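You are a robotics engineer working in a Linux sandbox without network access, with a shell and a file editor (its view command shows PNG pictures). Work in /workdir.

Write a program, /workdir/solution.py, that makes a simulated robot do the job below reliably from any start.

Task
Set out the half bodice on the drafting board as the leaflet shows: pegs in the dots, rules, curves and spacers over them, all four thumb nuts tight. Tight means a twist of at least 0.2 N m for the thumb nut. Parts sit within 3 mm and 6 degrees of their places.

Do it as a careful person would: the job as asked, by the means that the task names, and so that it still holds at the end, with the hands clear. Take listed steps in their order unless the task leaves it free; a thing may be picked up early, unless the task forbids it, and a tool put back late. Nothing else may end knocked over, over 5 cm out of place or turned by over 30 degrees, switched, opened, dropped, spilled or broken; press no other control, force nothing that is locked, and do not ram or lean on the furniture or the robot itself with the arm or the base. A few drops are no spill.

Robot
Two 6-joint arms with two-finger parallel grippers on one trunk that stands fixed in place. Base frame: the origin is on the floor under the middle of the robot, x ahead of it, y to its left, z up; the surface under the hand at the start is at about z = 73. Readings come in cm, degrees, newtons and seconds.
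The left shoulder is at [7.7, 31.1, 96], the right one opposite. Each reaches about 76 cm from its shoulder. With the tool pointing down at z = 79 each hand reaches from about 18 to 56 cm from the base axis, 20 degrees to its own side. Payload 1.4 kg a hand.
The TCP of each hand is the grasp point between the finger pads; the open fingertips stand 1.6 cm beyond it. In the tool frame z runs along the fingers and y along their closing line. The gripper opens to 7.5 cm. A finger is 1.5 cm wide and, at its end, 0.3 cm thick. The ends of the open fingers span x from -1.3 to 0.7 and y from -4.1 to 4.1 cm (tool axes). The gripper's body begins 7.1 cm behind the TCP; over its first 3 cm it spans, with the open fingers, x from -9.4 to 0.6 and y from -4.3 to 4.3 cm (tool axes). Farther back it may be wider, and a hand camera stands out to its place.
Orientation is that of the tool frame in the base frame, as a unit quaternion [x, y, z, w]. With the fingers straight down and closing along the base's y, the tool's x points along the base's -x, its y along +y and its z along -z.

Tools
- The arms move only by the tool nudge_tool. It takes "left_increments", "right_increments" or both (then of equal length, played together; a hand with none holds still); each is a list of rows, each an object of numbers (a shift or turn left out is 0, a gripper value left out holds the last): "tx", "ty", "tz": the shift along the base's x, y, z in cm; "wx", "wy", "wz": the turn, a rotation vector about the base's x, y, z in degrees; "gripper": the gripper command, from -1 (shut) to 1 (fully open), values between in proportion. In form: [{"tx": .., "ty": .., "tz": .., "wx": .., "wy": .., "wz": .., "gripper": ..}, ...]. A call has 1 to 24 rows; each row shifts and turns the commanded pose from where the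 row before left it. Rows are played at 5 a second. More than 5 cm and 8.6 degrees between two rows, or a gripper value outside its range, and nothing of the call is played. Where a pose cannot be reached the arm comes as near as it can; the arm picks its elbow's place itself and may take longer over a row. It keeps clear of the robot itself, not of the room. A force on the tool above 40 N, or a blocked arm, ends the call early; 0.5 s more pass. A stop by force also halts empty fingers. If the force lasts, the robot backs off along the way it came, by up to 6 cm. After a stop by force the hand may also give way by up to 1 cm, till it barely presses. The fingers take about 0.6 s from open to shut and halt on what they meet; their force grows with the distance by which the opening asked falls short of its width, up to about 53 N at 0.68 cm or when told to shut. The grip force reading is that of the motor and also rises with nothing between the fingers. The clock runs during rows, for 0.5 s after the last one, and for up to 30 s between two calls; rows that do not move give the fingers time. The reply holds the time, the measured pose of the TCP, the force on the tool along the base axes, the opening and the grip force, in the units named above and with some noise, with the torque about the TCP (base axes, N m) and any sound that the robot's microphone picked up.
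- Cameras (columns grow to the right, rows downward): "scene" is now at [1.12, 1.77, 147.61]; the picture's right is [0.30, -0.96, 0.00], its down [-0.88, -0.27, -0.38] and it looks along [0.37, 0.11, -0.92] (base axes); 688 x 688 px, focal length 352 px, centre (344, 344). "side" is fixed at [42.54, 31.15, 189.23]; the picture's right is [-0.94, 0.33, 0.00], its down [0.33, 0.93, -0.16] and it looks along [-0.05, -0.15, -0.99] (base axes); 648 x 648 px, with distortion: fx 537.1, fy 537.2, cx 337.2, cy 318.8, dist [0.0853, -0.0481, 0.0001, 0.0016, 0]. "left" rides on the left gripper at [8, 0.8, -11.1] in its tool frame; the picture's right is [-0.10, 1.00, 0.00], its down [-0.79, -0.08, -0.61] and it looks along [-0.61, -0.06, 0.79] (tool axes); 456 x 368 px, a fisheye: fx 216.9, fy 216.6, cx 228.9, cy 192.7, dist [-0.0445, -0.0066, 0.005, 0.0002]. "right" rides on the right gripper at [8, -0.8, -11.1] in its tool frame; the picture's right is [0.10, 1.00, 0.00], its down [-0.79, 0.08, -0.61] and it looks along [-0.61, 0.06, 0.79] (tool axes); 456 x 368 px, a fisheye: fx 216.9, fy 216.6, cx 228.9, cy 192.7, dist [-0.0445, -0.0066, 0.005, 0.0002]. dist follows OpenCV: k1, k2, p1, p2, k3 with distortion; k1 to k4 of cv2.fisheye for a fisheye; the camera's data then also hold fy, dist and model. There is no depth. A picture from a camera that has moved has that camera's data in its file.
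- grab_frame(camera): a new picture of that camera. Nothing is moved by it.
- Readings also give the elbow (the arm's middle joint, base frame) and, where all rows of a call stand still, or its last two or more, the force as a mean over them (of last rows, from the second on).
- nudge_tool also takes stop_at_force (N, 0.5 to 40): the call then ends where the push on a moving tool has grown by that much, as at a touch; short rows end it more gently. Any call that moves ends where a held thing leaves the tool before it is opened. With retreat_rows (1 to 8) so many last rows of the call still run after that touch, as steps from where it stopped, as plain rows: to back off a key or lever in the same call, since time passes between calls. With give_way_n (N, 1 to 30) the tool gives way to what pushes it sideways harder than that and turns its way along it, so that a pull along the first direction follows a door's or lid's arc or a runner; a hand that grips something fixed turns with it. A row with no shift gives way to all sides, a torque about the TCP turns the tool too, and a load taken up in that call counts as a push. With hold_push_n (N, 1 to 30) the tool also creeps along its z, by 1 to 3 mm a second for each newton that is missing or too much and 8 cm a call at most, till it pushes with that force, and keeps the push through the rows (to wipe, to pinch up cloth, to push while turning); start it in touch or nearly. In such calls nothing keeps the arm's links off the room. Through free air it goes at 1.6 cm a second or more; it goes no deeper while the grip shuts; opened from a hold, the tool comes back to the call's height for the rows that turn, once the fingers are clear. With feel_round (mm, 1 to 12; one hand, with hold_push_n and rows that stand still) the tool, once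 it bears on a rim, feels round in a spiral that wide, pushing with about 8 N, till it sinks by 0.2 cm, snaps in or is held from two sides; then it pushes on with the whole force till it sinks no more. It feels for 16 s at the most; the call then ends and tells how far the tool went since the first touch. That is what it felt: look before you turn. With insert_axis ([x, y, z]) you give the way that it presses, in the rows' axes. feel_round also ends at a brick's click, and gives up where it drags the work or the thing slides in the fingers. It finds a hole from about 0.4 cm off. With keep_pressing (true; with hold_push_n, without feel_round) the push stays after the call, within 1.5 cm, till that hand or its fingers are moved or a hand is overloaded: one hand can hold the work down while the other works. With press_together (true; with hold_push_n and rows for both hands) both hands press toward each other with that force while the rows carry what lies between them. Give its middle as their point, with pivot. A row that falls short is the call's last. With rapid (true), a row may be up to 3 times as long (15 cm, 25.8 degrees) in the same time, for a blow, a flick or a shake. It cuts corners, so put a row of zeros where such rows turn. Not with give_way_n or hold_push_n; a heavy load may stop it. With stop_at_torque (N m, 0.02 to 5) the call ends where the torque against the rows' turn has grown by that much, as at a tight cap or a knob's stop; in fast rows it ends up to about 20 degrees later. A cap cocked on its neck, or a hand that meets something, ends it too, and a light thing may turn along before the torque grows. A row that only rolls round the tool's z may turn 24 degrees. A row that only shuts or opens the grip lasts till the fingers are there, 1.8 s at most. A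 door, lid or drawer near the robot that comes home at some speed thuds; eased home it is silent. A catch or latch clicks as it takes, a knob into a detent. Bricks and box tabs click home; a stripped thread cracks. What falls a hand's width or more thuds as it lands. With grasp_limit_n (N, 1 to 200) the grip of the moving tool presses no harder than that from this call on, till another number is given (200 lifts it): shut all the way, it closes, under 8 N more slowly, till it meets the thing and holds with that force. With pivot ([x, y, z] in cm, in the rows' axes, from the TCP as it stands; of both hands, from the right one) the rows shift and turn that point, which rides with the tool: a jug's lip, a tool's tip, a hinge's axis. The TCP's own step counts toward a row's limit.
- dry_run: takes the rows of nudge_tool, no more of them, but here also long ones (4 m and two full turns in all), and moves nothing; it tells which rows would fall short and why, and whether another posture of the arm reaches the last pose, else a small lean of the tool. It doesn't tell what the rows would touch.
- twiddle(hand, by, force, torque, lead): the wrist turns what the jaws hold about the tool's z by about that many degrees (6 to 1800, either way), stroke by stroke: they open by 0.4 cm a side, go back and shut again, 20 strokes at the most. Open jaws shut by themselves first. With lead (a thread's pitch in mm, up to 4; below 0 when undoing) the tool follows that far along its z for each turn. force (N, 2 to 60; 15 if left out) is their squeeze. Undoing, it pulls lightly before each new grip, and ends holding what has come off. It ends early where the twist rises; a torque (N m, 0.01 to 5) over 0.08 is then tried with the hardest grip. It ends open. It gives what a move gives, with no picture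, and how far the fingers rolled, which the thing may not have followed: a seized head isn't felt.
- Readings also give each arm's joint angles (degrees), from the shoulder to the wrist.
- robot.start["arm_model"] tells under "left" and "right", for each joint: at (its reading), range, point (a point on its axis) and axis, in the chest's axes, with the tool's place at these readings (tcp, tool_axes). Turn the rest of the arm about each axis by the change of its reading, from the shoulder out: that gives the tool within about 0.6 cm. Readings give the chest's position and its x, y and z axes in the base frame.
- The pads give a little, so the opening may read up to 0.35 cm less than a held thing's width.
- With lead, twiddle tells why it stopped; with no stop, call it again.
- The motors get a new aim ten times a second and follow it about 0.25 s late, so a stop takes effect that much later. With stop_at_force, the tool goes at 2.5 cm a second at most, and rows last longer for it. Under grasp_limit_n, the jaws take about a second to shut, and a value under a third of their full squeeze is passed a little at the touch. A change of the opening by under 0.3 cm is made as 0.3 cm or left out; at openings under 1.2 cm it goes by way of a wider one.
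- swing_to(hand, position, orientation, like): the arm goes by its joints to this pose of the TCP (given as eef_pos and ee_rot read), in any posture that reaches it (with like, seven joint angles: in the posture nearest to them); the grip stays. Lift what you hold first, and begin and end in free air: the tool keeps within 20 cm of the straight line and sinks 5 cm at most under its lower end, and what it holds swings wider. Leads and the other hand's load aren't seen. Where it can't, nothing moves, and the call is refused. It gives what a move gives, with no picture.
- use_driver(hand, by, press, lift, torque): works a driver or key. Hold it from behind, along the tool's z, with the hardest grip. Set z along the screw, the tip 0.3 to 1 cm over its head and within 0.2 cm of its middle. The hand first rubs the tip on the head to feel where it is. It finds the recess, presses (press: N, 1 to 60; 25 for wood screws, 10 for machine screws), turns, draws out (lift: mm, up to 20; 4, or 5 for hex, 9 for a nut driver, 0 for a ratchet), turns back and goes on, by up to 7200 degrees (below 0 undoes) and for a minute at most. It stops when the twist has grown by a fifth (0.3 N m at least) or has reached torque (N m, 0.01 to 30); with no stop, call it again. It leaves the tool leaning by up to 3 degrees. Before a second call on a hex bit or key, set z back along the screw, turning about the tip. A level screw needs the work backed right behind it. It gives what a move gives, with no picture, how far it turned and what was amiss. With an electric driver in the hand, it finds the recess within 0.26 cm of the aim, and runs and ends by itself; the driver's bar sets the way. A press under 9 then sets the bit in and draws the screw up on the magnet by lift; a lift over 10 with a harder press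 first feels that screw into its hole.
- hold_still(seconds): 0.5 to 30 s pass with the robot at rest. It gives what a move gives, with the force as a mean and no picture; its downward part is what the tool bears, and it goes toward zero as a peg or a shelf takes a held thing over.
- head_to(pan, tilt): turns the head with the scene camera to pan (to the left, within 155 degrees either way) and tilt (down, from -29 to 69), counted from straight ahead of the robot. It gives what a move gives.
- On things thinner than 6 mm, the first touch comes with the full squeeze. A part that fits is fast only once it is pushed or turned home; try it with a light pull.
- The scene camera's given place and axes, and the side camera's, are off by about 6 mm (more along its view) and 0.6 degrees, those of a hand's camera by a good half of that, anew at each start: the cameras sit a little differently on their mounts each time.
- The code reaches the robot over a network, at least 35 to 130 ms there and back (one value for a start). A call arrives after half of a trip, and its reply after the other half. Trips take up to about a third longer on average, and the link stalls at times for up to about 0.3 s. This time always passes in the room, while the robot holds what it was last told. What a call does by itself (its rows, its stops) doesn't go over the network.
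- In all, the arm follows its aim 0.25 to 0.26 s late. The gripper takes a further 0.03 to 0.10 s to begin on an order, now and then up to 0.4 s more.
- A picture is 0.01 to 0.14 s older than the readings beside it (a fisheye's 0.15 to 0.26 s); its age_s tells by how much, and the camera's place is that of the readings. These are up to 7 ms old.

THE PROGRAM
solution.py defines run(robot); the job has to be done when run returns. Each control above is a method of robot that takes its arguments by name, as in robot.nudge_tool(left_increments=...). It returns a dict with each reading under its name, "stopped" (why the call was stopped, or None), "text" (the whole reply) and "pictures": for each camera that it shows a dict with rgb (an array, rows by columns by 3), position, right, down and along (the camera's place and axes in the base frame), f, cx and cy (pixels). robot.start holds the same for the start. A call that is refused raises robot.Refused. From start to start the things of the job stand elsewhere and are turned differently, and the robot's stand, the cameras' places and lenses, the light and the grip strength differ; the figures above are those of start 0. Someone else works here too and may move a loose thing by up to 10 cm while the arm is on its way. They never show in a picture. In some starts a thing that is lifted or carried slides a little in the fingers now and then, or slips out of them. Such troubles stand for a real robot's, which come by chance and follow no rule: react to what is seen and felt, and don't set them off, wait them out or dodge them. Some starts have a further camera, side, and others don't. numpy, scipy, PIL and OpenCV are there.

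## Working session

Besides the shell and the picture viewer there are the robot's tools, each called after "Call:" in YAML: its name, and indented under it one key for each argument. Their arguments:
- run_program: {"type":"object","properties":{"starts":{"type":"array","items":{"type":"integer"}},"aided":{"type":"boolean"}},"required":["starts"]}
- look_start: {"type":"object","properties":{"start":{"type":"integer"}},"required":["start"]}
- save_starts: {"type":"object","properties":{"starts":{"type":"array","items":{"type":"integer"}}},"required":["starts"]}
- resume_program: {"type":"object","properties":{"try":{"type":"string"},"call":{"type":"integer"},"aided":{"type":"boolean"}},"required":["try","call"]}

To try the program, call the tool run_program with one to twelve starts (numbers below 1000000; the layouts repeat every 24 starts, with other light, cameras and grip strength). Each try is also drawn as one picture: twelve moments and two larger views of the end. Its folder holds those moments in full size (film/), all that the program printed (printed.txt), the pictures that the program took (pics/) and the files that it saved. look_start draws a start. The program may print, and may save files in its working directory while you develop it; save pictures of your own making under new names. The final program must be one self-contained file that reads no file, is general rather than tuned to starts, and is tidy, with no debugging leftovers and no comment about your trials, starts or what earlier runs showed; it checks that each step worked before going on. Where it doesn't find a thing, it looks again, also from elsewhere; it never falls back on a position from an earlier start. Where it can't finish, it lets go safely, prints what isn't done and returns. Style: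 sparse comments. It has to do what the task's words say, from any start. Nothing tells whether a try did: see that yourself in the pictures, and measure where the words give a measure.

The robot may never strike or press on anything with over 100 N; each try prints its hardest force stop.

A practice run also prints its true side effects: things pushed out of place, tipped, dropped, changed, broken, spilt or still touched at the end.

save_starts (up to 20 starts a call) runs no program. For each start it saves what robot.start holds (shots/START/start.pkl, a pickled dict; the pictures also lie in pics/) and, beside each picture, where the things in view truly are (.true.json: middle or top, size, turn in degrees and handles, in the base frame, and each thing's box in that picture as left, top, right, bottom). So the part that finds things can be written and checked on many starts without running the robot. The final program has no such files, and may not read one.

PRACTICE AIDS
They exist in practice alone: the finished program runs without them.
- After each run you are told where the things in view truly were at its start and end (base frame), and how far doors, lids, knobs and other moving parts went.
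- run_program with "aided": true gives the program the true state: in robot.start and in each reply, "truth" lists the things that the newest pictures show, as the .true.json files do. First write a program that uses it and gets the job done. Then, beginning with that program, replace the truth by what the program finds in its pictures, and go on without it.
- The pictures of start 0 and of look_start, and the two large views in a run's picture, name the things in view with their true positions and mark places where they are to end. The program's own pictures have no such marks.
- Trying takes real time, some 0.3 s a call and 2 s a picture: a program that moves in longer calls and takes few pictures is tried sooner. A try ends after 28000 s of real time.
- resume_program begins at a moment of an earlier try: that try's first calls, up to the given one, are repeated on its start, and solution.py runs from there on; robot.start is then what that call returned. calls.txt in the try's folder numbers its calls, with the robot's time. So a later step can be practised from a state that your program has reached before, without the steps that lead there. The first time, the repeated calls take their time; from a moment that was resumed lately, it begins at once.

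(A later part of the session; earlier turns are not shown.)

View /workdir/v/a.png

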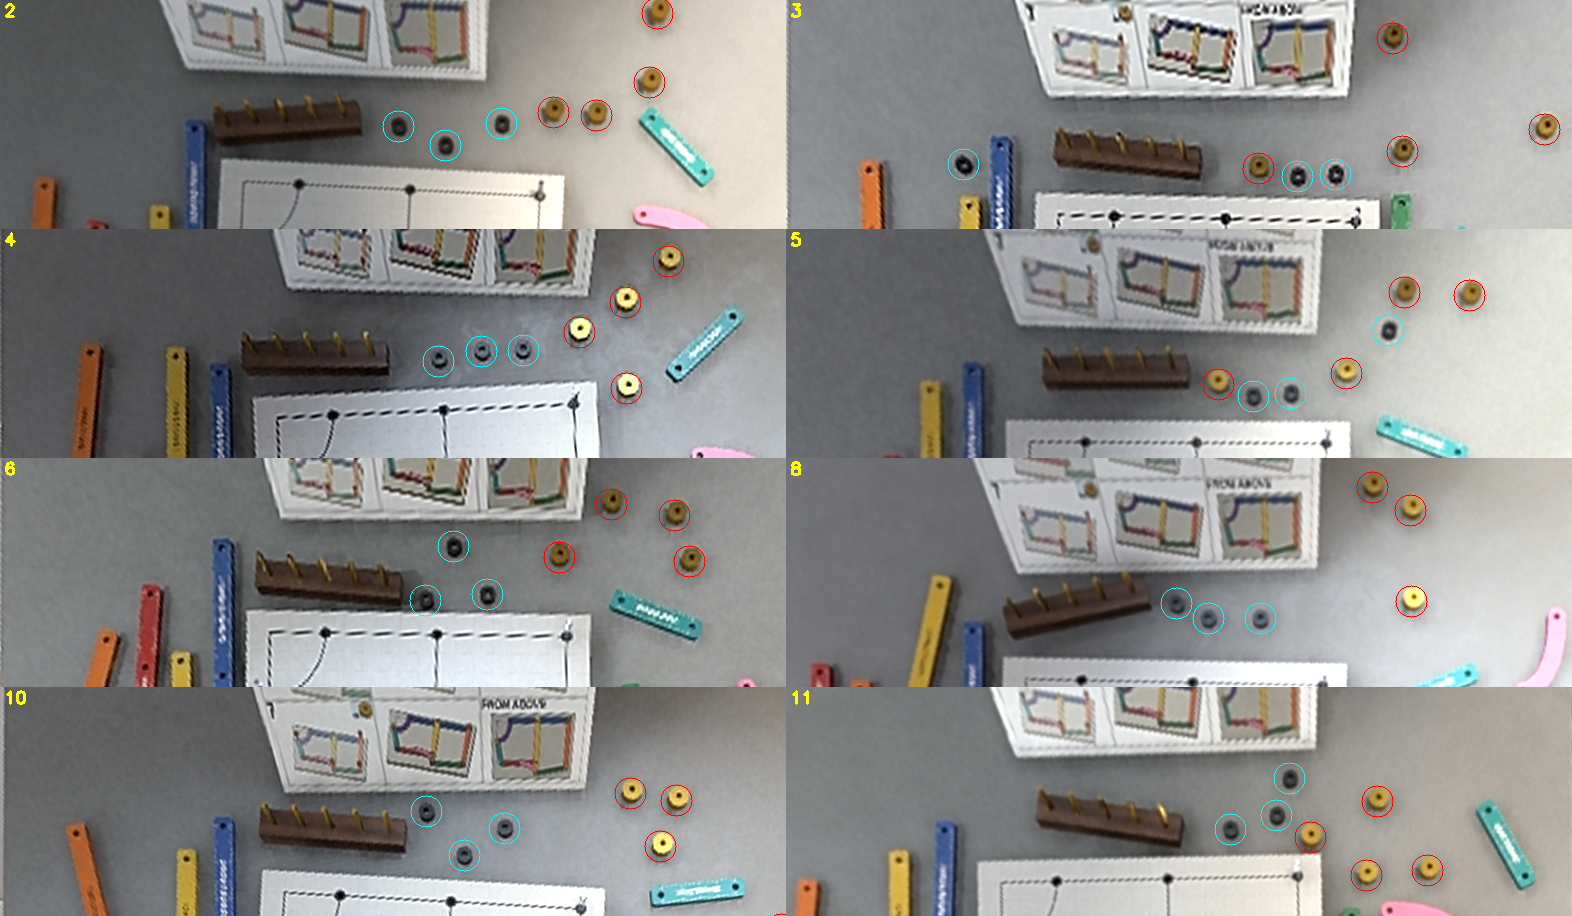

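```bash
cd /workdir; ls; wc -l src/*.py; cat mk.sh; cat main.py; cat devnote.py
```

```text
an1.py
an10.py
an11.py
an12.py
an13.py
an14.py
an15.py
an16.py
an17.py
an18.py
an19.py
an2.py
an20.py
an21.py
an22.py
an23.py
an24.py
an25.py
an26.py
an27.py
an28.py
an29.py
an3.py
an30.py
an31.py
an4.py
an5.py
an6.py
an7.py
an8.py
an9.py
blob.py
cam.py
ck.py
dev.py
devnote.py
exp1.py
exp10.py
exp11.py
exp12.py
exp13.py
exp14.py
exp15.py
exp16.py
exp2.py
exp3.py
exp4.py
exp5.py
exp6.py
exp7.py
exp8.py
exp9.py
kin.py
ln.sh
main.py
mk.sh
mont.py
notes.txt
pics
runs
shots
sm.py
solution.py
src
start0
t1.py
tab.py
trk.py
v
vm.py
vn.py
  127 src/a_geom.py
   71 src/b_kin.py
  129 src/c_parts.py
  232 src/d_pic.py
  195 src/e_arm.py
  265 src/f_table.py
  151 src/g_plan.py
  124 src/h_stock.py
  238 src/i_hands.py
   76 src/j_job.py
 1608 total
#!/bin/sh
cat src/*.py "$@" > solution.py
SHORT_NUT=250
def run(robot):
    robot=Spy(robot)
    j=restore(Job,robot,BLOB) if 'BLOB' in globals() else Job(robot)
    try:
        if j.board is None: j.survey();checkpoint(j)
        if not any(t.lifted for t in j.things): j.take_stock()
        for place in STEPS[sum(t.placed for t in j.things):]: j.set_out(place)
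        j.scene();note('DONE')
    except Exception: note('EXC',traceback.format_exc())
    import resource;note('cpu',time.process_time(),'MB',resource.getrusage(0).ru_maxrss/1024)
    keep(j)
import pickle,time,traceback,base64,zlib
np.set_printoptions(precision=2,suppress=True,linewidth=220)
W0=time.time();TRUTHS={};NOTES=[];GRABS=[];OUT=open('notes.txt','w');CLOCK={'calls':0,'pics':0,'t':0,'truth':{}}
def note(tag,*a):
    a=list(a)
    if a and isinstance(a[0],Picture):
        p,thing,T=a[:3];NOTES.append((tag,p.number,p.place,cv2.imencode('.png',p.open)[1],thing and thing.name,None if T is None else T.copy()))
        a=['#%d'%p.number,thing.name if thing else '']+a[3:]
    print('c%d t%d w%d'%(CLOCK['calls'],CLOCK['t'],time.time()-W0),tag,*[('%.2f'%x if isinstance(x,(float,np.floating)) else x) for x in a],file=OUT,flush=True)
def truth_note(name):
    note('TRUTH',name,[(t['centre'],t['yaw'],t['tilt']) for t in CLOCK.get('last',[]) if name in t['name']])
class Spy:
    def __init__(s,r): s.r=r;s.start=r.start;s.Refused=r.Refused
    def __getattr__(s,n):
        f=getattr(s.r,n)
        def g(**k):
            r=f(**k);CLOCK['calls']+=1;CLOCK['t']=r.get('time_s',CLOCK['t'])
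            if n=='grab_frame':
                CLOCK['pics']=CLOCK['calls'];GRABS.append(CLOCK['calls'])
                t=r.get('truth');CLOCK['last']=(t['things'] if isinstance(t,dict) else t) or [];TRUTHS[CLOCK['calls']]=CLOCK['last']

            if r.get('stopped'):note('STOP',r['stopped'])
            for line in r.get('text','').split('\n'):
                if 'sound' in line.lower() or 'heard' in line.lower(): note('SOUND',line)
            if n=='twiddle': note('TW',[l for l in r['text'].split('\n') if not l.startswith(('left_','right_','chest','head'))])
            return r
        return g
_init=Picture.__init__
def _new(s,d): _init(s,d);s.number=CLOCK.get('pics',0)
Picture.__init__=_new
SHAPES={**{n:s for n,(s,_) in PARTS.items()},'peg':PEG,'nut':NUT,'spacer':SPACER}
CKS={}
def checkpoint(job):
    import copy
    def arm(a):
        d={k:v for k,v in a.__dict__.items() if k not in('robot','reply','load','send')}
        d['load']=a.load and (job.things.index(a.load[0]),a.load[1]);return d
    CKS[CLOCK['calls']]=copy.deepcopy(dict(arms=[arm(a) for a in job.arms],things=[{k:v for k,v in t.__dict__.items() if k!='shape'} for t in job.things],
        job={k:v for k,v in job.__dict__.items() if k not in('robot','arms','things')}))
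    note('CHECKPOINT')
def restore(cls,robot,blob):
    calls,d=pickle.loads(zlib.decompress(base64.b64decode(blob)));CLOCK['calls']=calls
    job=cls.__new__(cls);job.__dict__.update(d['job']);job.robot=robot;job.things=[];job.arms=[]
    for t in d['things']:
        x=Thing(t['name'],SHAPES[t['name']]);x.__dict__.update(t);job.things.append(x)
    for a in d['arms']:
        x=Arm.__new__(Arm);x.astray=False;x.__dict__.update(a);x.robot=robot;x.reply=robot.start
        x.load=a['load'] and (job.things[a['load'][0]],a['load'][1]);job.arms.append(x)
    return job
def keep(job):
    checkpoint(job);pickle.dump(CKS,open('cks.pkl','wb'));pickle.dump((GRABS,NOTES,TRUTHS),open('notes.pkl','wb'))
```

```bash
cd /workdir; cat src/a_geom.py src/b_kin.py src/c_parts.py
```

```text
import cv2
import numpy as np
from scipy.optimize import least_squares
from scipy.spatial.transform import Rotation

rad, deg, norm, inv = np.radians, np.degrees, np.linalg.norm, np.linalg.inv
UP = np.array([0.0, 0.0, 1.0])


class Trouble(Exception):
    """A step did not work out."""


# ---------------------------------------------------------------- geometry (cm, radians)

def rot(v):
    return Rotation.from_rotvec(v).as_matrix()


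def rotvec(R):
    return Rotation.from_matrix(R).as_rotvec()


def about(axis, angle):
    """Rotation matrices about x, y or z (0, 1, 2) for an array of angles."""
    angle = np.asarray(angle, float)
    R = np.zeros(angle.shape + (3, 3))
    i, j = (axis + 1) % 3, (axis + 2) % 3
    R[..., axis, axis] = 1
    R[..., i, i] = R[..., j, j] = np.cos(angle)
    R[..., j, i] = np.sin(angle)
    R[..., i, j] = -np.sin(angle)
    return R


def pose(R=np.eye(3), p=(0, 0, 0)):
    T = np.zeros(np.broadcast_shapes(np.shape(R)[:-2], np.shape(p)[:-1]) + (4, 4))
    T[..., :3, :3], T[..., :3, 3], T[..., 3, 3] = R, p, 1
    return T


def vec(*parts):
    return np.stack(np.broadcast_arrays(*parts), -1).astype(float)


def flat(x, y, z, yaw):
    return pose(about(2, yaw), vec(x, y, z))


def shift(p):
    return pose(p=np.asarray(p, float))


def lift(z):
    return shift(vec(0, 0, z))


def apply(T, X):
    origin = T[:3, 3] if T.ndim == 2 else T[..., None, :3, 3]
    return np.asarray(X, float) @ np.swapaxes(T[..., :3, :3], -1, -2) + origin


def move(R, v):
    return np.einsum("...ij,...j->...i", R, np.asarray(v, float))


def yaw_of(T):
    return np.arctan2(T[..., 1, 0], T[..., 0, 0])


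def lean_of(T):
    return np.arccos(np.clip(T[2, 2], -1, 1))


def levelled(T, z):
    return flat(T[0, 3], T[1, 3], z, yaw_of(T))


def wrap(a):
    return (a + np.pi) % (2 * np.pi) - np.pi


def unit(v):
    return v / (norm(v, axis=-1, keepdims=True) + 1e-12)


def between(A, B, t):
    w = rotvec(B[:3, :3] @ A[:3, :3].T)
    return pose(rot(np.outer(t, w)) @ A[:3, :3], A[:3, 3] + np.outer(t, B[:3, 3] - A[:3, 3]))


def eased(n):
    t = np.arange(1, n + 1) / n
    return t * t * (3 - 2 * t)


def pointing(yaw, tilt=0.0):
    """Tool orientation with level jaws, the fingers leaning away from the camera by tilt."""
    return about(2, yaw) @ about(1, np.pi - np.asarray(tilt))


def resample(points, step):
    """Evenly spaced points along a polyline, and its direction at each."""
    points = np.asarray(points, float)
    s = np.r_[0, np.cumsum(norm(np.diff(points, axis=0), axis=1))]
    n = max(1, round(s[-1] / step))
    at = (np.arange(n) + 0.5) * s[-1] / n

    def point(t):
        return np.stack([np.interp(t, s, c) for c in points.T], -1)

    return point(at), unit(point(at + 0.05) - point(at - 0.05))


def ring(centre, radius, n):
    a = (np.arange(n) + 0.5) * 2 * np.pi / n
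    return centre + radius * vec(np.cos(a), np.sin(a), 0), vec(-np.sin(a), np.cos(a), 0)


def joined(pairs):
    return [np.concatenate(column) for column in zip(*pairs)]


def box(half_x, half_y):
    return vec(half_x * np.array([-1, 1, 1, -1, -1]), half_y * np.array([-1, -1, 1, 1, -1]), 0)


# ---------------------------------------------------------------- the robot's build
# Joints: heading, shoulder, elbow, wrist pitch, wrist roll, spin.

SHOULDER, UPPER, FORE, WRIST, HAND = np.array(
    [[2.0, 0, 0], [0, 0, 26.4], [-6.0, 0, 24.5], [0, 0, 7.4], [4.46, 0, 16.6]])
LOW, HIGH = rad([-125, -50, 32, -83, -65, -114]), rad([125, 108, 162, 85, 65, 114])
BACKLASH = rad([0.175, 0.08, 0.03, 0.07, 0.09, 0.09])
FRICTION = rad([0.37, 1.1, 0.65, 0.6, 0.6, 0.55]) + BACKLASH
PLATE_X, PLATE_Y, PLATE_Z = 16.4, 41.5, (84.0, 86.2)
TIP_FRONT, TIP_BACK, TIP_Z = 0.65, -0.6, 1.6
# A finger's sections: z, the x of its back edge, its thickness.
FINGER = [(1.6, -0.6, 0.25), (1.0, -1.1, 0.33), (0.3, -1.8, 0.42), (-0.5, -2.5, 0.53), (-1.3, -3.3, 0.65),
          (-2.5, -4.4, 1.1), (-4.2, -6.0, 1.7), (-7.0, -9.4, 2.5)]


def chain(q):
    """Joint axes, joint places and tool pose, from the foot of the arm."""
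    R1 = about(2, q[..., 0])
    R2, R3, R4 = (R1 @ about(1, q[..., 1:k].sum(-1)) for k in (2, 3, 4))
    R5 = R4 @ about(0, q[..., 4])
    R6 = R5 @ about(2, q[..., 5])
    p2 = move(R1, SHOULDER)
    p3 = p2 + move(R2, UPPER)
    p4 = p3 + move(R3, FORE)
    p5 = p4 + move(R4, WRIST)
    axes = np.stack([R1[..., 2], R1[..., 1], R1[..., 1], R1[..., 1], R4[..., 0], R5[..., 2]], -2)
    return axes, np.stack([0 * p2, p2, p3, p4, p5, p5], -2), pose(R6, p5 + move(R6, HAND))


def jacobian(q, points):
    """How points given in the tool's frame move with each joint: points x 3 x 6."""
    axes, places, T = chain(q)
    return np.swapaxes(np.cross(axes, apply(T, points)[:, None] - places), 1, 2)


def unchain(T):
    R = T[..., :3, :3]
    w = T[..., :3, 3] - move(R, HAND)
    heading = np.arctan2(w[..., 1], w[..., 0])
    L = about(2, -heading) @ R
    roll = -np.arcsin(np.clip(L[..., 1, 2], -1, 1))
    pitch = np.arctan2(L[..., 0, 2], L[..., 2, 2]) % (2 * np.pi)
    spin = np.arctan2(L[..., 1, 0], L[..., 1, 1])
    x = np.hypot(w[..., 0], w[..., 1]) - SHOULDER[0] - WRIST[2] * np.sin(pitch)
    z = w[..., 2] - WRIST[2] * np.cos(pitch)
    a, b = norm(UPPER), norm(FORE)
    bend = np.arccos(np.clip((x * x + z * z - a * a - b * b) / (2 * a * b), -1, 1))
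    shoulder = np.arctan2(x, z) - np.arctan2(b * np.sin(bend), a + b * np.cos(bend))
    elbow = bend - np.arctan2(FORE[0], FORE[2])
    return np.stack([heading, shoulder, elbow, pitch - shoulder - elbow, roll, spin], -1)


def slack(q):
    """Degrees left to the nearest joint limit."""
    return deg(np.minimum(q - LOW, HIGH - q).min(-1))


def finger_points(opening, sections=FINGER, sides=(-1, 1)):
    return np.array([(x, side * (opening / 2 + y), z) for z, back, thick in sections for side in sides
                     for y in (0, thick) for x in np.linspace(TIP_FRONT, back, 3 if z > -1 else 5)])


def grid(*axes):
    return np.stack(np.meshgrid(*axes, indexing="ij"), -1).reshape(-1, len(axes)).astype(float)


HOUSING = grid(np.linspace(-9.4, 0.6, 5), np.linspace(-4.3, 4.3, 4), (-7.1, -10))
CAMERA = grid((-1.5, 1.5), (-1.5, 1.5), (0, 3)) @ about(1, rad(142.3)).T + (8, 0, -11.1)
BODY = np.vstack([HOUSING, CAMERA, grid((-8, -1), (-3.5, 3.5), (-16, -24)), vec((6, 3.5, 1), 0, (-13, -13.5, -14))])


# ---------------------------------------------------------------- the kit
# The pattern is drafted in inches: u from the nape to the waist, v from the centre line outward.

TABLE, TOP, THICK = 73.0, 75.2, 0.8
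BOARD = box(23.5, 15.0)
RACK = box(10.0, 1.6)
RACK_TOP = 75.0
PEG_LENGTH, PEG_IN_RACK, PEG_DEPTH = 4.6, 73.5, 1.5
GOLD, WOOD = 72, 42
# How far each hue may stray downward and upward.
HUE_GAPS = {4: (45, 20), 31: (18, 14), WOOD: (25, 20), 52: (14, 16), GOLD: (24, 30), 76: (17, 35), 170: (50, 32),
            214: (32, 26), 251: (26, 32), 300: (32, 42)}


def spot(u, v):
    return vec((np.asarray(u) - 8) * 2.54, (4.75 - np.asarray(v)) * 2.54, 0)


DOTS = dict(neck=spot(3, 0), chest=spot(9, 0), shoulder=spot(1, 7.5), mid=spot(5, 7.5), arm=spot(9, 7.5))
STUDS = dict(nape=spot(0, 3.5), under=spot(9, 9.5), side=spot(16, 8.5), waist=spot(16, 0))
STUD_HEIGHT = dict(nape=3.6, under=3.6, side=2.8, waist=2.8)
PINS = {**DOTS, **STUDS}
QUARTER = np.linspace(0, np.pi / 2, 40)
NECKLINE = spot(3 * np.cos(QUARTER), 3.5 * np.sin(QUARTER))
ARMHOLE = spot(5 + 4 * np.sin(QUARTER), 9.5 - 2 * np.cos(QUARTER))


def drawn_lines():
    strokes = [((0, 0), (16, 0)), ((0, 0), (0, 7.5)), ((0, 7.5), (5, 7.5)), ((7, 7.5), (9, 7.5)), ((9, 0), (9, 9)),
               ((9, 9.5), (16, 8.5)), ((16, 0), (16, 8.5)), ((0.25, 4.5), (1, 7.5))]
    X, D = joined([resample([spot(*a), spot(*b)], 0.5) for a, b in strokes])
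    clear = norm(X[:, None] - list(PINS.values()), axis=2).min(1) > 1.1
    return X[clear], D[clear]


LINES = drawn_lines()
DOT_RIMS = joined([ring(dot, 0.75, 14) for dot in DOTS.values()])
BOARD_RIM = resample(BOARD, 0.8)


class Slab:
    """A flat part: a band of even width along a spine, with holes. Its origin is the middle of its underside."""

    def __init__(self, hue, spine, holes, width, corner, height=THICK, collar=0.0):
        self.hue, self.width, self.height, self.collar = hue, width, height, collar
        self.round = len(spine) == 1
        self.spine, ways = (np.array(spine), vec([1], 0, 0)) if self.round else resample(spine, 0.5)
        self.home = self.spine.mean(0)
        self.spine, self.holes = self.spine - self.home, np.array(holes) - self.home
        self.headings = np.arctan2(ways[:, 1], ways[:, 0])
        r, c = width / 2, width / 2 - corner
        arc = corner * vec(np.sin(QUARTER), -np.cos(QUARTER), 0) + (c, -c, 0)
        cap = np.vstack([arc, arc[::-1] * (1, -1, 1)])
        side = r * np.cross(ways, UP)
        loop = np.vstack([self.spine + side, apply(flat(*self.holes[-1], self.headings[-1]), cap),
                          (self.spine - side)[::-1], apply(flat(*self.holes[0], self.headings[0] + np.pi), cap)])
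        self.outline, self.ways = resample(np.vstack([loop, loop[:1]]), 0.2 if self.round else 0.35)
        straight = not self.round and np.ptp(self.headings) < 0.01
        self.reversible = straight and len(holes) > 1 and norm(self.holes + self.holes[::-1]) < 0.1
        self.lopsided = straight and not self.reversible
        self.core = np.vstack([self.spine, self.holes]) + UP * height / 2

    def silhouette(self, eye):
        """The outline as seen from eye: where a wall shows, its lower edge."""
        wall = np.sum((eye - self.outline) * np.cross(self.ways, UP), 1) > 0
        return self.outline + np.outer(np.where(wall, self.collar, self.height), UP), self.ways

    def hole_rims(self):
        X, D = joined([ring(hole + UP * self.height, 0.46, 12) for hole in self.holes])
        return X, -D


class Peg:
    hue, width, height, round, lopsided = GOLD, 0.8, PEG_LENGTH, True, False
    core = vec(0, 0, np.linspace(0.2, 4.4, 9))
    outline = ring(0, 0.4, 8)[0]
    holes = np.zeros((1, 3))

    @staticmethod
    def silhouette(eye):
        near = unit(eye * (1, 1, 0))
        right = np.cross(UP, near)
        z = np.outer(np.linspace(0.7, 3.9, 14), UP)
        a = np.linspace(-0.9, 0.9, 5)[:, None]
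        out, way = np.cos(a) * near + np.sin(a) * right, np.cos(a) * right - np.sin(a) * near
        return joined([(z + 0.4 * right, 0 * z + UP), (z - 0.4 * right, 0 * z - UP),
                       (PEG_LENGTH * UP - 0.25 * out, -way), (0.25 * out, way)])


def rule(hue, *pins):
    return Slab(hue, [PINS[pins[0]], PINS[pins[-1]]], [PINS[p] for p in pins], 2.6, 0.5), pins


def curve(hue, line, *pins):
    return Slab(hue, line, [PINS[p] for p in pins], 2.4, 1.2), pins


PARTS = dict(green=rule(170, "under", "side"), red=rule(31, "shoulder", "mid", "arm"),
             blue=rule(251, "neck", "chest", "waist"), orange=rule(52, "waist", "side"),
             yellow=rule(76, "chest", "arm", "under"), purple=curve(300, NECKLINE, "neck", "nape"),
             pink=curve(4, ARMHOLE, "mid", "under"), teal=rule(214, "nape", "shoulder"))
PEG = Peg()
SPACER = Slab(None, [0 * UP], [0 * UP], 2.2, 1.1)
NUT = Slab(GOLD, [0 * UP], [0 * UP], 2.76, 1.38, 1.4, 0.5)


class Place:
    """Where something is to end, and the mouths where it meets its pins or its hole, in the board's frame."""

    def __init__(self, name, shape, pins, level):
        self.name, self.shape = name, shape
        self.pose = shift((PINS[pins[0]] if shape.round else shape.home) + level * UP)
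        tops = [0 if shape is PEG else STUD_HEIGHT.get(pin, PEG_LENGTH - PEG_DEPTH) for pin in pins]
        self.mouths = np.array([PINS[pin] for pin in pins]) + np.outer(tops, UP)


def layer(level, *names):
    return [Place(f"the {name} part", *PARTS[name], level * THICK) for name in names]


def on_pins(what, shape, **levels):
    return [Place(f"the {what} at the {pin} point", shape, [pin], level * THICK) for pin, level in levels.items()]


STEPS = (on_pins("peg", PEG, **dict.fromkeys(DOTS, -PEG_DEPTH / THICK)) + layer(0, "green", "red", "blue")
         + on_pins("spacer", SPACER, nape=0, shoulder=1, mid=1) + layer(1, "orange", "yellow", "purple")
         + layer(2, "pink", "teal") + on_pins("thumb nut", NUT, waist=2, side=2, nape=3, under=3))
```

```bash
cd /workdir; cat src/d_pic.py src/e_arm.py
```

```text
# ---------------------------------------------------------------- seeing

class Picture:
    def __init__(self, data):
        self.rgb = data["rgb"].astype(np.float32)
        self.balance(self.rgb.reshape(-1, 3))
        self.f = np.array([data["f"], data.get("fy", data["f"])])
        self.c = np.array([data["cx"], data["cy"]])
        self.fisheye = np.array(data["dist"]) if data.get("model") == "fisheye" else None
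        axes = Rotation.from_matrix(np.c_[data["right"], data["down"], data["along"]]).as_matrix()
        self.place = pose(axes, data["position"])
        self.open = np.zeros(self.grey.shape, np.uint8)
        self.open[4:-4, 4:-4] = 1
        if self.fisheye is not None:
            v, u = np.indices(self.grey.shape)
            self.open[np.hypot(u - self.c[0], v - self.c[1]) > 1.02 * self.f[0]] = 0

    def balance(self, samples):
        """Take out the colour cast, given pixels that are mostly grey."""
        lit = samples[(samples.mean(1) > 30) & (samples.max(1) < 250)]
        if len(lit):
            self.rgb = self.rgb / np.median(lit / lit.mean(1, keepdims=True), 0)
        self.grey = self.rgb.mean(2)

    def bend(self, t):
        k, s = self.fisheye, t * t
        return 1 + s * (k[0] + s * (k[1] + s * (k[2] + s * k[3])))

    def project(self, X):
        if self.fisheye is None:
            return X[..., :2] / np.maximum(X[..., 2:], 1.0) * self.f + self.c
        r = np.hypot(X[..., 0], X[..., 1]) + 1e-9
        t = np.minimum(np.arctan2(r, X[..., 2]), 1.5)
        return X[..., :2] * (t * self.bend(t) / r)[..., None] * self.f + self.c

    def pixel(self, X):
        return self.project(apply(inv(self.place), X))

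    @staticmethod
    def sample(image, uv):
        uv = np.atleast_2d(uv).astype(np.float32)
        return cv2.remap(image, uv.reshape(len(uv), -1, 2), None, cv2.INTER_LINEAR).reshape(uv.shape[:-1] + image.shape[2:])

    def span(self, length, z):
        """About how many pixels a length at height z covers."""
        return int(length * self.f[0] / (self.place[2, 3] - z)) | 1

    def shows(self, X):
        return self.sample(self.open, self.pixel(X)) > 0

    def hide_hull(self, X, grow=3):
        hull = cv2.convexHull(np.rint(self.pixel(X)).astype(np.int32))
        cv2.fillConvexPoly(self.open, hull, 0)
        cv2.polylines(self.open, [hull], True, 0, 2 * grow)

    def colour(self, hue, pure=False):
        """How much of this hue each pixel holds; greys give 0. With pure, shading and neighbouring hues are left out."""
        if hue is None:
            return 60 / (self.rgb.max(2) + 15)
        a, b = self.rgb @ np.float32([0.707, -0.707, 0]), self.rgb @ np.float32([0.408, 0.408, -0.816])
        c, s = float(np.cos(rad(hue))), float(np.sin(rad(hue)))
        along, across = a * c + b * s, b * c - a * s
        if not pure:
            return np.maximum(along - 0.7 * np.abs(across), 0)
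        below, above = (float(np.tan(rad(gap))) for gap in HUE_GAPS[hue])
        return np.maximum(along - np.maximum(across / above, -across / below), 0) / (self.grey + 15)

    def patches(self, hue, size):
        """Near 1 where this hue is at its strongest within size pixels, 0 where it is missing."""
        amount = self.colour(hue, True)
        return amount / (cv2.dilate(cv2.blur(amount, (3, 3)), np.ones((size, size))) + 0.04)

    def dark_marks(self, size):
        closed = cv2.morphologyEx(self.grey, cv2.MORPH_CLOSE, np.ones((size, size)))
        return (closed - self.grey) / (closed + 20)

    def contrast(self):
        level = np.log(self.grey + 20)
        return np.clip(level - cv2.GaussianBlur(level, (0, 0), 3), -0.15, 0.15)

    def search(self, layers, z, area, yaws, step=0.3):
        """Slide weighted point patterns over the plane at height z. Gives the best score and pose at each place."""
        half = int(max(norm(X[:, :2], axis=1).max() for _, X, _ in layers) / step) + 2
        xs, ys = (np.arange(lo - half * step, hi + half * step, step) for lo, hi in area)
        uv = self.pixel(vec(xs[:, None], ys, z))
        seen = self.sample(self.open, uv)
        view = np.dstack([cv2.GaussianBlur(self.sample(image, uv) * seen, (0, 0), 0.7) for image, _, _ in layers])
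        best = None
        for yaw in yaws:
            pattern = np.zeros((2 * half + 1, 2 * half + 1, len(layers)), np.float32)
            for k, (_, X, weights) in enumerate(layers):
                i, j = np.rint(X @ about(2, yaw)[:2].T / step + half).astype(int).T
                np.add.at(pattern, (i, j, k), weights)
            score = cv2.matchTemplate(view, pattern, cv2.TM_CCORR)
            if best is None:
                best, turn = score, np.full(score.shape, yaw)
            turn[score > best] = yaw
            best = np.maximum(best, score)
        peaks = np.argwhere(best == cv2.dilate(best, np.ones((7, 7))))
        peaks = sorted(map(tuple, peaks), key=lambda p: -best[p])[:12]
        return [(best[i, j], flat(xs[i + half], ys[j + half], z, turn[i, j])) for i, j in peaks]

    def trace(self, image, T, X, D, reach, least, ridge=False, own=None):
        """Look across an outline for where image falls outward, for a dark line, or for any change in a colour image.

        With own, only places count where that falls outward too.
        """
        P = apply(T, X)
        keep = self.shows(P)
        if not keep.any():
            return X[keep], X[keep, :2], X[keep, :2], np.zeros(0, bool)
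        X, D, P = X[keep], D[keep], P[keep]
        uv = self.pixel(P)
        t = unit(self.pixel(P + 0.01 * D @ T[:3, :3].T) - uv)
        n = t[:, ::-1] * (-1, 1)
        s = np.arange(-reach - 3, reach + 3.01, 0.25)
        m = len(s) - 24

        def across(values):
            profile = sum(self.sample(values, (uv + k * t)[:, None] + s[:, None] * n[:, None]) for k in (-1, 0, 1)) / 3
            return lambda k: profile[:, 12 + k:12 + k + m]

        at = across(image)
        if ridge:
            high, low = np.minimum(at(-10), at(10)), (at(-2) + at(0) + at(2)) / 3
            score = at(-8) + at(8) - at(-2) - at(2)
        elif image.ndim == 3:
            high, low = norm(at(-6) - at(6), axis=2), 0
            score = norm(at(-3) + at(-1) - at(1) - at(3), axis=2)
        else:
            high, low = at(-6), at(6)
            score = at(-4) + at(-2) - at(2) - at(4)
        good = high - low > least[0] + least[1] * np.maximum(high, low)
        if own is not None:
            at = across(own)
            good &= at(-8) > 1.3 * at(8) + 0.03
        good[:, 1:-1] &= (score[:, 1:-1] >= score[:, :-2]) & (score[:, 1:-1] >= score[:, 2:])
        good[:, [0, -1]] = False
        i, j = np.arange(len(X)), np.argmax(good * score / (1 + (s[12:-12] / reach) ** 2), 1).clip(1, m - 2)
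        a, b, c = score[i, j - 1], score[i, j], score[i, j + 1]
        off = s[12 + j] + 0.25 * np.clip((a - c) / (2 * (a - 2 * b + c) - 1e-6), -0.5, 0.5)
        return X, uv + off[:, None] * n, n, good[i, j]

    def fit(self, start, frame, doubt, edges, reaches):
        """Move a model from start till its edges lie on the picture's.

        doubt: how far it may turn about and shift along the axes of frame. Gives the pose, the share of the
        visible edge points that agree, their number, and the doubt that is left.
        """
        T, total, prior = start, np.zeros(6), 1 / np.square(doubt)
        H = np.diag(prior)
        for reach in reaches:
            X, U, n, found = joined(edges(T, reach))
            if found.sum() < 6:
                return start, 0.0, 0, np.array(doubt)
            for _ in range(3):
                P = apply(T, X)
                uv = self.pixel(P)
                r = np.sum((uv - U) * n, 1)
                G = np.stack([np.sum((self.pixel(P + 1e-3 * e) - uv) * n, 1) * 1e3 for e in frame[:3, :3].T], 1)
                J = np.c_[np.cross(apply(inv(frame), P), G), G]
                w = found / (1 + (r / (0.4 * reach)) ** 2) ** 2 / (0.45 * reach) ** 2
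                H = J.T @ (J * w[:, None]) + np.diag(prior)
                total -= np.linalg.solve(H, J.T @ (w * r) + prior * total)
                T = frame @ pose(rot(total[:3]), total[3:]) @ inv(frame) @ start
        agree = found & (np.abs(r) < 0.8)
        return T, agree.mean(), int(agree.sum()), np.sqrt(np.diag(inv(H)))

    def fit_board(self, start, frame, doubt, reaches):
        white = self.rgb.min(2)

        def edges(T, reach):
            eye = apply(inv(T), self.place[:3, 3])
            X, D = BOARD_RIM
            sheer = np.sum((eye - X) * np.cross(D, UP), 1) < 0
            return [self.trace(white, T, *LINES, reach, (4, 0.1), ridge=True),
                    self.trace(white, T, DOT_RIMS[0], -DOT_RIMS[1], min(reach, 3), (8, 0.25)),
                    self.trace(white, T, X[sheer], D[sheer], reach, (4, 0.1))]

        return self.fit(start, frame, doubt, edges, reaches)

    def fit_part(self, shape, start, frame, doubt, reaches, floor=0):
        own = self.colour(shape.hue, True)

        def edges(T, reach):
            X, D = shape.silhouette(apply(inv(T), self.place[:3, 3]))
            shown = apply(T, X)[:, 2] > floor
            X, D = X[shown], D[shown]
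            if reach > 3:
                return [self.trace(own, T, X, D, reach, (0.04, 0.25))]
            holes = [] if shape is PEG else [self.trace(self.rgb, T, *shape.hole_rims(), reach, (12, 0))]
            return [self.trace(self.rgb, T, X, D, reach, (10, 0), own=own)] + holes

        return self.fit(start, frame, doubt, edges, reaches)

    def find_board(self, yaws):
        X, D = BOARD_RIM
        out = 0.6 * np.cross(D, UP)
        marks = np.vstack([LINES[0], np.repeat(list(PINS.values()), 8, 0)])
        layers = [(self.dark_marks(7), marks, 3 / len(marks)),
                  (4 * self.contrast(), np.vstack([X - out, X + out]), np.repeat([1, -1], len(X)) / len(X))]
        return self.search(layers, TOP, ((18, 58), (-20, 50)), yaws)[0][1]

    def aim_at_board(self, board):
        """Turn the camera by a few degrees so that the board's lines fall on dark lines of the picture."""
        dark = (self.dark_marks(7) > 0.2) & (cv2.dilate(self.grey, np.ones((5, 5))) > 90) & (self.open > 0)
        nearness = np.exp(-cv2.distanceTransform((~dark).astype(np.uint8), cv2.DIST_L2, 3) ** 2 / 18)
        turns = rot(rad(grid(np.arange(-9, 9.1, 0.75), np.arange(-9, 9.1, 0.75), np.arange(-6, 7, 2))))
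        P = apply(inv(self.place) @ board, LINES[0][::2])
        score = self.sample(nearness, self.project(P @ turns)).sum(1)
        self.place = self.place @ pose(turns[score.argmax()])

    def fingertip(self, tool, opening, side):
        """The pixel of a finger's front corner, where it stands against something bright."""
        tip, root = self.pixel(apply(tool, [fingertip(opening, side), (0.2, side * (opening / 2 + 0.3), -1.3)]))
        way = unit(tip - root)
        along, across = np.arange(-22, 14, 0.25), np.arange(-14, 14, 0.25)
        uv = tip + along[:, None, None] * way + across[:, None] * way[::-1] * (-1, 1)
        patch = self.sample(self.grey, uv)
        dark, bright = np.percentile(patch[:24], 10), np.median(patch[-60:])
        labels = cv2.connectedComponents((patch < (dark + bright) / 2).astype(np.uint8))[1]
        finger = labels == np.bincount(labels[:8].ravel(), labels[:8].ravel() > 0).argmax()
        end = np.flatnonzero(finger.any(1))[-1]
        if bright < 1.8 * dark or not 30 < end < len(along) - 4 or finger[end - 6].sum() > 28:
            return None
        return uv[end, 0] + (np.nonzero(finger[end - 8:end + 1])[1].mean() * (uv[0, 1] - uv[0, 0]))


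def fingertip(opening, side):
    return vec(0.62, side * (opening / 2 + 0.1), 1.55)


# ---------------------------------------------------------------- moving

# What the readings miss: joint offsets, sag under gravity, the foot's lean and place, the camera's mount.
USUAL_ERRORS = np.r_[np.zeros(6), 0.006, 0.018, 0.14, np.zeros(11)]
DOWN, SHOULDER_STIFFNESS = np.eye(6)[1], 8000
ERROR_SPREAD = np.r_[rad([0.8, 1, 1.2, 3, 1.5, 3]), 0.004, 0.012, 0.07, rad([0.4, 0.7]), 1.5, 1, 0.7, rad([0.35] * 3), 0.3, 0.3, 0.6]


class Arm:
    """One arm: its readings, a calibrated model of where it truly is, and aims that take up its joints' friction."""

    def __init__(self, robot, hand):
        self.robot, self.hand = robot, hand
        start = robot.start
        self.side = 1 if hand == "left" else -1
        self.foot = np.array(start["arm_model"][hand]["point"][0]) * (1, 1, 0) + start["chest position"]
        self.q = np.zeros(6)
        self.read(start)
        self.aim = self.reading
        self.given_mount = inv(self.reading) @ Picture(start["pictures"][hand]).place
        self.set_errors(USUAL_ERRORS)
        self.bias, self.wrist_lag = np.zeros(6), FRICTION.copy()
        self.parked, self.astray, self.load, self.gripped = False, False, None, None

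    def read(self, reply):
        h, s = self.hand, -self.side
        self.reply = reply
        self.opening = reply[h + "_gripper_width"]
        self.reading = pose(Rotation.from_quat(reply[h + "_ee_rot"]).as_matrix(), reply[h + "_eef_pos"])
        q = rad((np.array(reply[h + "_joint angles"])[[0, 1, 3, 4, 5, 6]] - (0, 0, 0, 0, 90, 0)) * (s, 1, 1, 1, s, s))
        J = jacobian(q, np.zeros((1, 3)))[0]
        miss = self.reading[:3, 3] - self.foot - chain(q)[2][:3, 3]
        q += J.T @ np.linalg.solve(J @ J.T + 100 * np.eye(3), miss)
        self.q = np.clip(self.q, q - BACKLASH, q + BACKLASH)

    def set_errors(self, x):
        self.errors = x
        self.stand = pose(rot([x[9], x[10], 0]), self.foot + x[11:14])
        self.mount = self.given_mount @ pose(rot(x[14:17]), x[17:20])

    def sag(self, q):
        axes, places, T = chain(q)
        shoulder, elbow, wrist = (places[..., j, :] for j in (1, 2, 3))
        masses = [(shoulder + elbow) / 2, elbow, wrist, T[..., :3, 3] - 11 * T[..., :3, 2] - 4 * T[..., :3, 0]]
        out = self.errors[:6] + 0 * q
        for j, weights in ((1, (1.0, 0.8, 1.1, 0.9)), (2, (0, 0, 1.1, 0.9)), (3, (0, 0, 0, 0.9))):
            lever = sum(w * (m - places[..., j, :]) for w, m in zip(weights, masses))
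            out[..., j] += self.errors[5 + j] * np.sum(np.cross(UP, lever) * axes[..., j, :], -1) / 100
        return out

    def true(self, q):
        return self.stand @ chain(q + self.sag(q))[2]

    def solve(self, T, rounds=3):
        q = exact = unchain(inv(self.stand) @ T)
        for _ in range(rounds):
            q = exact - self.sag(q)
        return q

    @property
    def tool(self):
        return self.true(self.q)

    def calibrate(self, views, board, board_doubt):
        """Fit the errors to views of the board and of the fingertips. Gives the board's pose and how many views agree."""
        Q, seen = np.array([v.q for v in views]), np.array([v.board for v in views])
        tips = [(fingertip(v.opening, side), uv) for v in views for side, uv in v.tips if uv is not None]
        usual = np.r_[USUAL_ERRORS, board[:2, 3], yaw_of(board)]
        spread = np.r_[ERROR_SPREAD, board_doubt, board_doubt, board_doubt / 80]

        def misses(x):
            self.set_errors(x[:-3])
            D = inv(self.true(Q) @ self.mount) @ flat(x[-3], x[-2], TOP, x[-1]) @ inv(seen)
            at_tips = [(views[0].project(apply(inv(self.mount), X)) - uv) / 0.5 for X, uv in tips]
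            return np.concatenate([D[:, :3, 3].ravel() / 0.05, deg(rotvec(D[:, :3, :3])).ravel() / 0.1, *at_tips])

        def costs(z):
            m = misses(usual + z * spread)
            drift = (self.true(Q) - chain(Q)[2])[:, :3, 3].mean(0) - self.foot
            return np.r_[np.sign(m) * 2 * np.sqrt(np.log1p(m * m / 4)), z, drift / 0.5]

        x = usual + spread * least_squares(costs, (np.r_[self.errors, usual[-3:]] - usual) / spread).x
        agree = norm(misses(x)[:3 * len(views)].reshape(-1, 3), axis=1) < 4
        return flat(x[-3], x[-2], TOP, x[-1]), agree.sum()

    def send(self, aims, opening=None, regrip=None, **options):
        """Play joint aims; with regrip the jaws open that wide for them and shut again. False if the robot stopped on the way."""
        rows, stride = [], 3 if options.get("rapid") else 1
        for A in shift(self.foot) @ chain(np.asarray(aims))[2]:
            step = np.r_[A[:3, 3] - self.aim[:3, 3], deg(rotvec(A[:3, :3] @ self.aim[:3, :3].T))]
            n = int(max(norm(step[:3]) / 4.9, norm(step[3:]) / 8.5) / stride) + 1
            step = np.round(step / n, 2)
            rows += [dict(zip(("tx", "ty", "tz", "wx", "wy", "wz"), map(float, step))) for _ in range(n)]
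            self.aim = pose(rot(n * rad(step[3:])) @ self.aim[:3, :3], self.aim[:3, 3] + n * step[:3])
        if opening is not None:
            rows[0]["gripper"] = float(np.clip(opening / 3.75 - 1, -1, 1))
        if regrip is not None:
            rows = [{"gripper": regrip / 3.75 - 1}, *rows, {"gripper": -1.0}]
        for k in range(0, len(rows), 24):
            reply = self.robot.nudge_tool(**{self.hand + "_increments": rows[k:k + 24]}, **options)
            cut_short = bool(reply["stopped"]) or "out of reach" in reply["text"]
            if cut_short:
                note("SHORT", reply["text"].split("\n")[1][:200])  #D
                break
        self.read(reply)
        if cut_short:
            self.aim, self.astray = self.reading, True
        return not cut_short

    def find_aim(self):
        """After a call was cut short the commanded pose is only roughly known: set it anew."""
        goal = lift(0.5) @ self.reading
        try:
            self.read(self.robot.swing_to(hand=self.hand, position=goal[:3, 3].tolist(),
                                          orientation=Rotation.from_matrix(goal[:3, :3]).as_quat().tolist()))
            self.aim, self.astray = goal, False
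        except self.robot.Refused:
            pass

    def follow(self, path, rest=2, free=True, **options):
        """Play joint targets, each aim leading its joint by the friction in the direction it travels."""
        at, run, aims = self.q, np.zeros(6), []
        for q in path:
            step = np.where(np.abs(q - at) > rad(0.06), q - at, 0)
            at, run = at + step, np.where(step * run < 0, 0, run) + step
            aims.append(q + self.bias + np.sign(run) * FRICTION)
            self.q = np.clip(self.q, q - rad(0.7), q + rad(0.7))
        done = self.send(aims + aims[-1:] * rest, **options)
        if done and rest and free:
            self.bias += 0.5 * (np.abs(run) > rad(1.2)) * np.clip(path[-1] - self.q, -rad(0.8), rad(0.8))
        return done

    def line(self, T, speed=2.0, **options):
        A = self.tool
        span = max(norm(T[:3, 3] - A[:3, 3]), deg(norm(rotvec(T[:3, :3] @ A[:3, :3].T))) / 3) / speed
        return self.follow(self.solve(between(A, T, eased(int(1.5 * span) + 2))), **options)

    def hold(self, rows=2, **options):
        """Stand still with the aims in the middle of the friction."""
        return self.send([self.q + self.bias] * rows, **options)

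    def arc_misses(self, q, points, targets):
        """By how much points of the tool's frame would pass their targets if the shoulder alone lowered them."""
        for _ in range(2):
            way = jacobian(q, points)[:, :, 1]
            off = apply(self.true(q), points) - targets
            turn = -off[:, 2:] / way[:, 2:]
            q = q + DOWN * turn.mean()
        return (off + way * turn)[:, :2]

    def wrist_step(self, points, targets):
        """The wrist's turns that mend those misses, how far each moves the points, and how far all together do."""
        miss = self.arc_misses(self.q, points, targets).ravel()
        J = np.stack([self.arc_misses(self.q + 1e-3 * e, points, targets).ravel() - miss for e in np.eye(6)[3:]], 1) * 1e3
        step = -np.linalg.solve(J.T @ J + np.diag([1, 1, 1 if len(points) > 1 else 1e4]), J.T @ miss)
        return step, norm((J * step).reshape(-1, 2, 3), axis=1).max(0), norm((J @ step).reshape(-1, 2), axis=1).max()

    def trim(self, points, targets, within):
        """Mend the misses by the wrist. A joint sticks under a small step, so it backs off and lands anew till it is right."""
        for _ in range(12):
            step, effects, miss = self.wrist_step(points, targets)
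            if miss < within or np.abs(step).max() > rad(2):
                break
            moving = np.r_[0, 0, 0, effects >= min(0.65 * within, effects.max())]
            goal = self.q + moving * np.r_[0, 0, 0, step]
            back, home = goal + self.bias - moving * (FRICTION + rad(2.2)), goal + self.bias + moving * self.wrist_lag
            self.q = self.q - moving * rad(3)
            self.send([back, back, home, home, home])
            self.wrist_lag += 0.3 * moving * np.clip(goal - self.q, -rad(0.5), rad(0.5))

    def dip(self, point, z, force=4.0):
        """Lower a point of the tool's frame to height z by the shoulder alone, pressing lightly. Gives its height."""
        lever = -jacobian(self.q, [point])[0, 2, 1]
        spare = force * lever / SHOULDER_STIFFNESS
        height = apply(self.tool, point)[2]
        for _ in range(6):
            turn = max(min((height - z) / lever, spare + 0.4 / lever), spare)
            self.follow(self.q + np.outer((0.4, 0.7, 1), DOWN * turn), rest=1, free=False)
            before, height = height, apply(self.tool, point)[2]
            if height < z + 0.15 or height > before - 0.07:
                break
        return height

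    def look(self):
        picture = Picture(self.robot.grab_frame(camera=self.hand)["pictures"][self.hand])
        tool = self.tool
        picture.q, picture.opening, picture.place = self.q, self.opening, tool @ self.mount
        picture.whole = picture.open.copy()
        for side in (-1, 1):
            for k in (0, 4, 6):
                picture.hide_hull(apply(tool, finger_points(self.opening, FINGER[k:k + (5 if k == 0 else 3)], [side])), 2)
        picture.hide_hull(apply(tool, np.vstack([HOUSING * (1, 1.3, 1), grid((-8, 0), (-4, 4), (-20,))])))
        return picture
```

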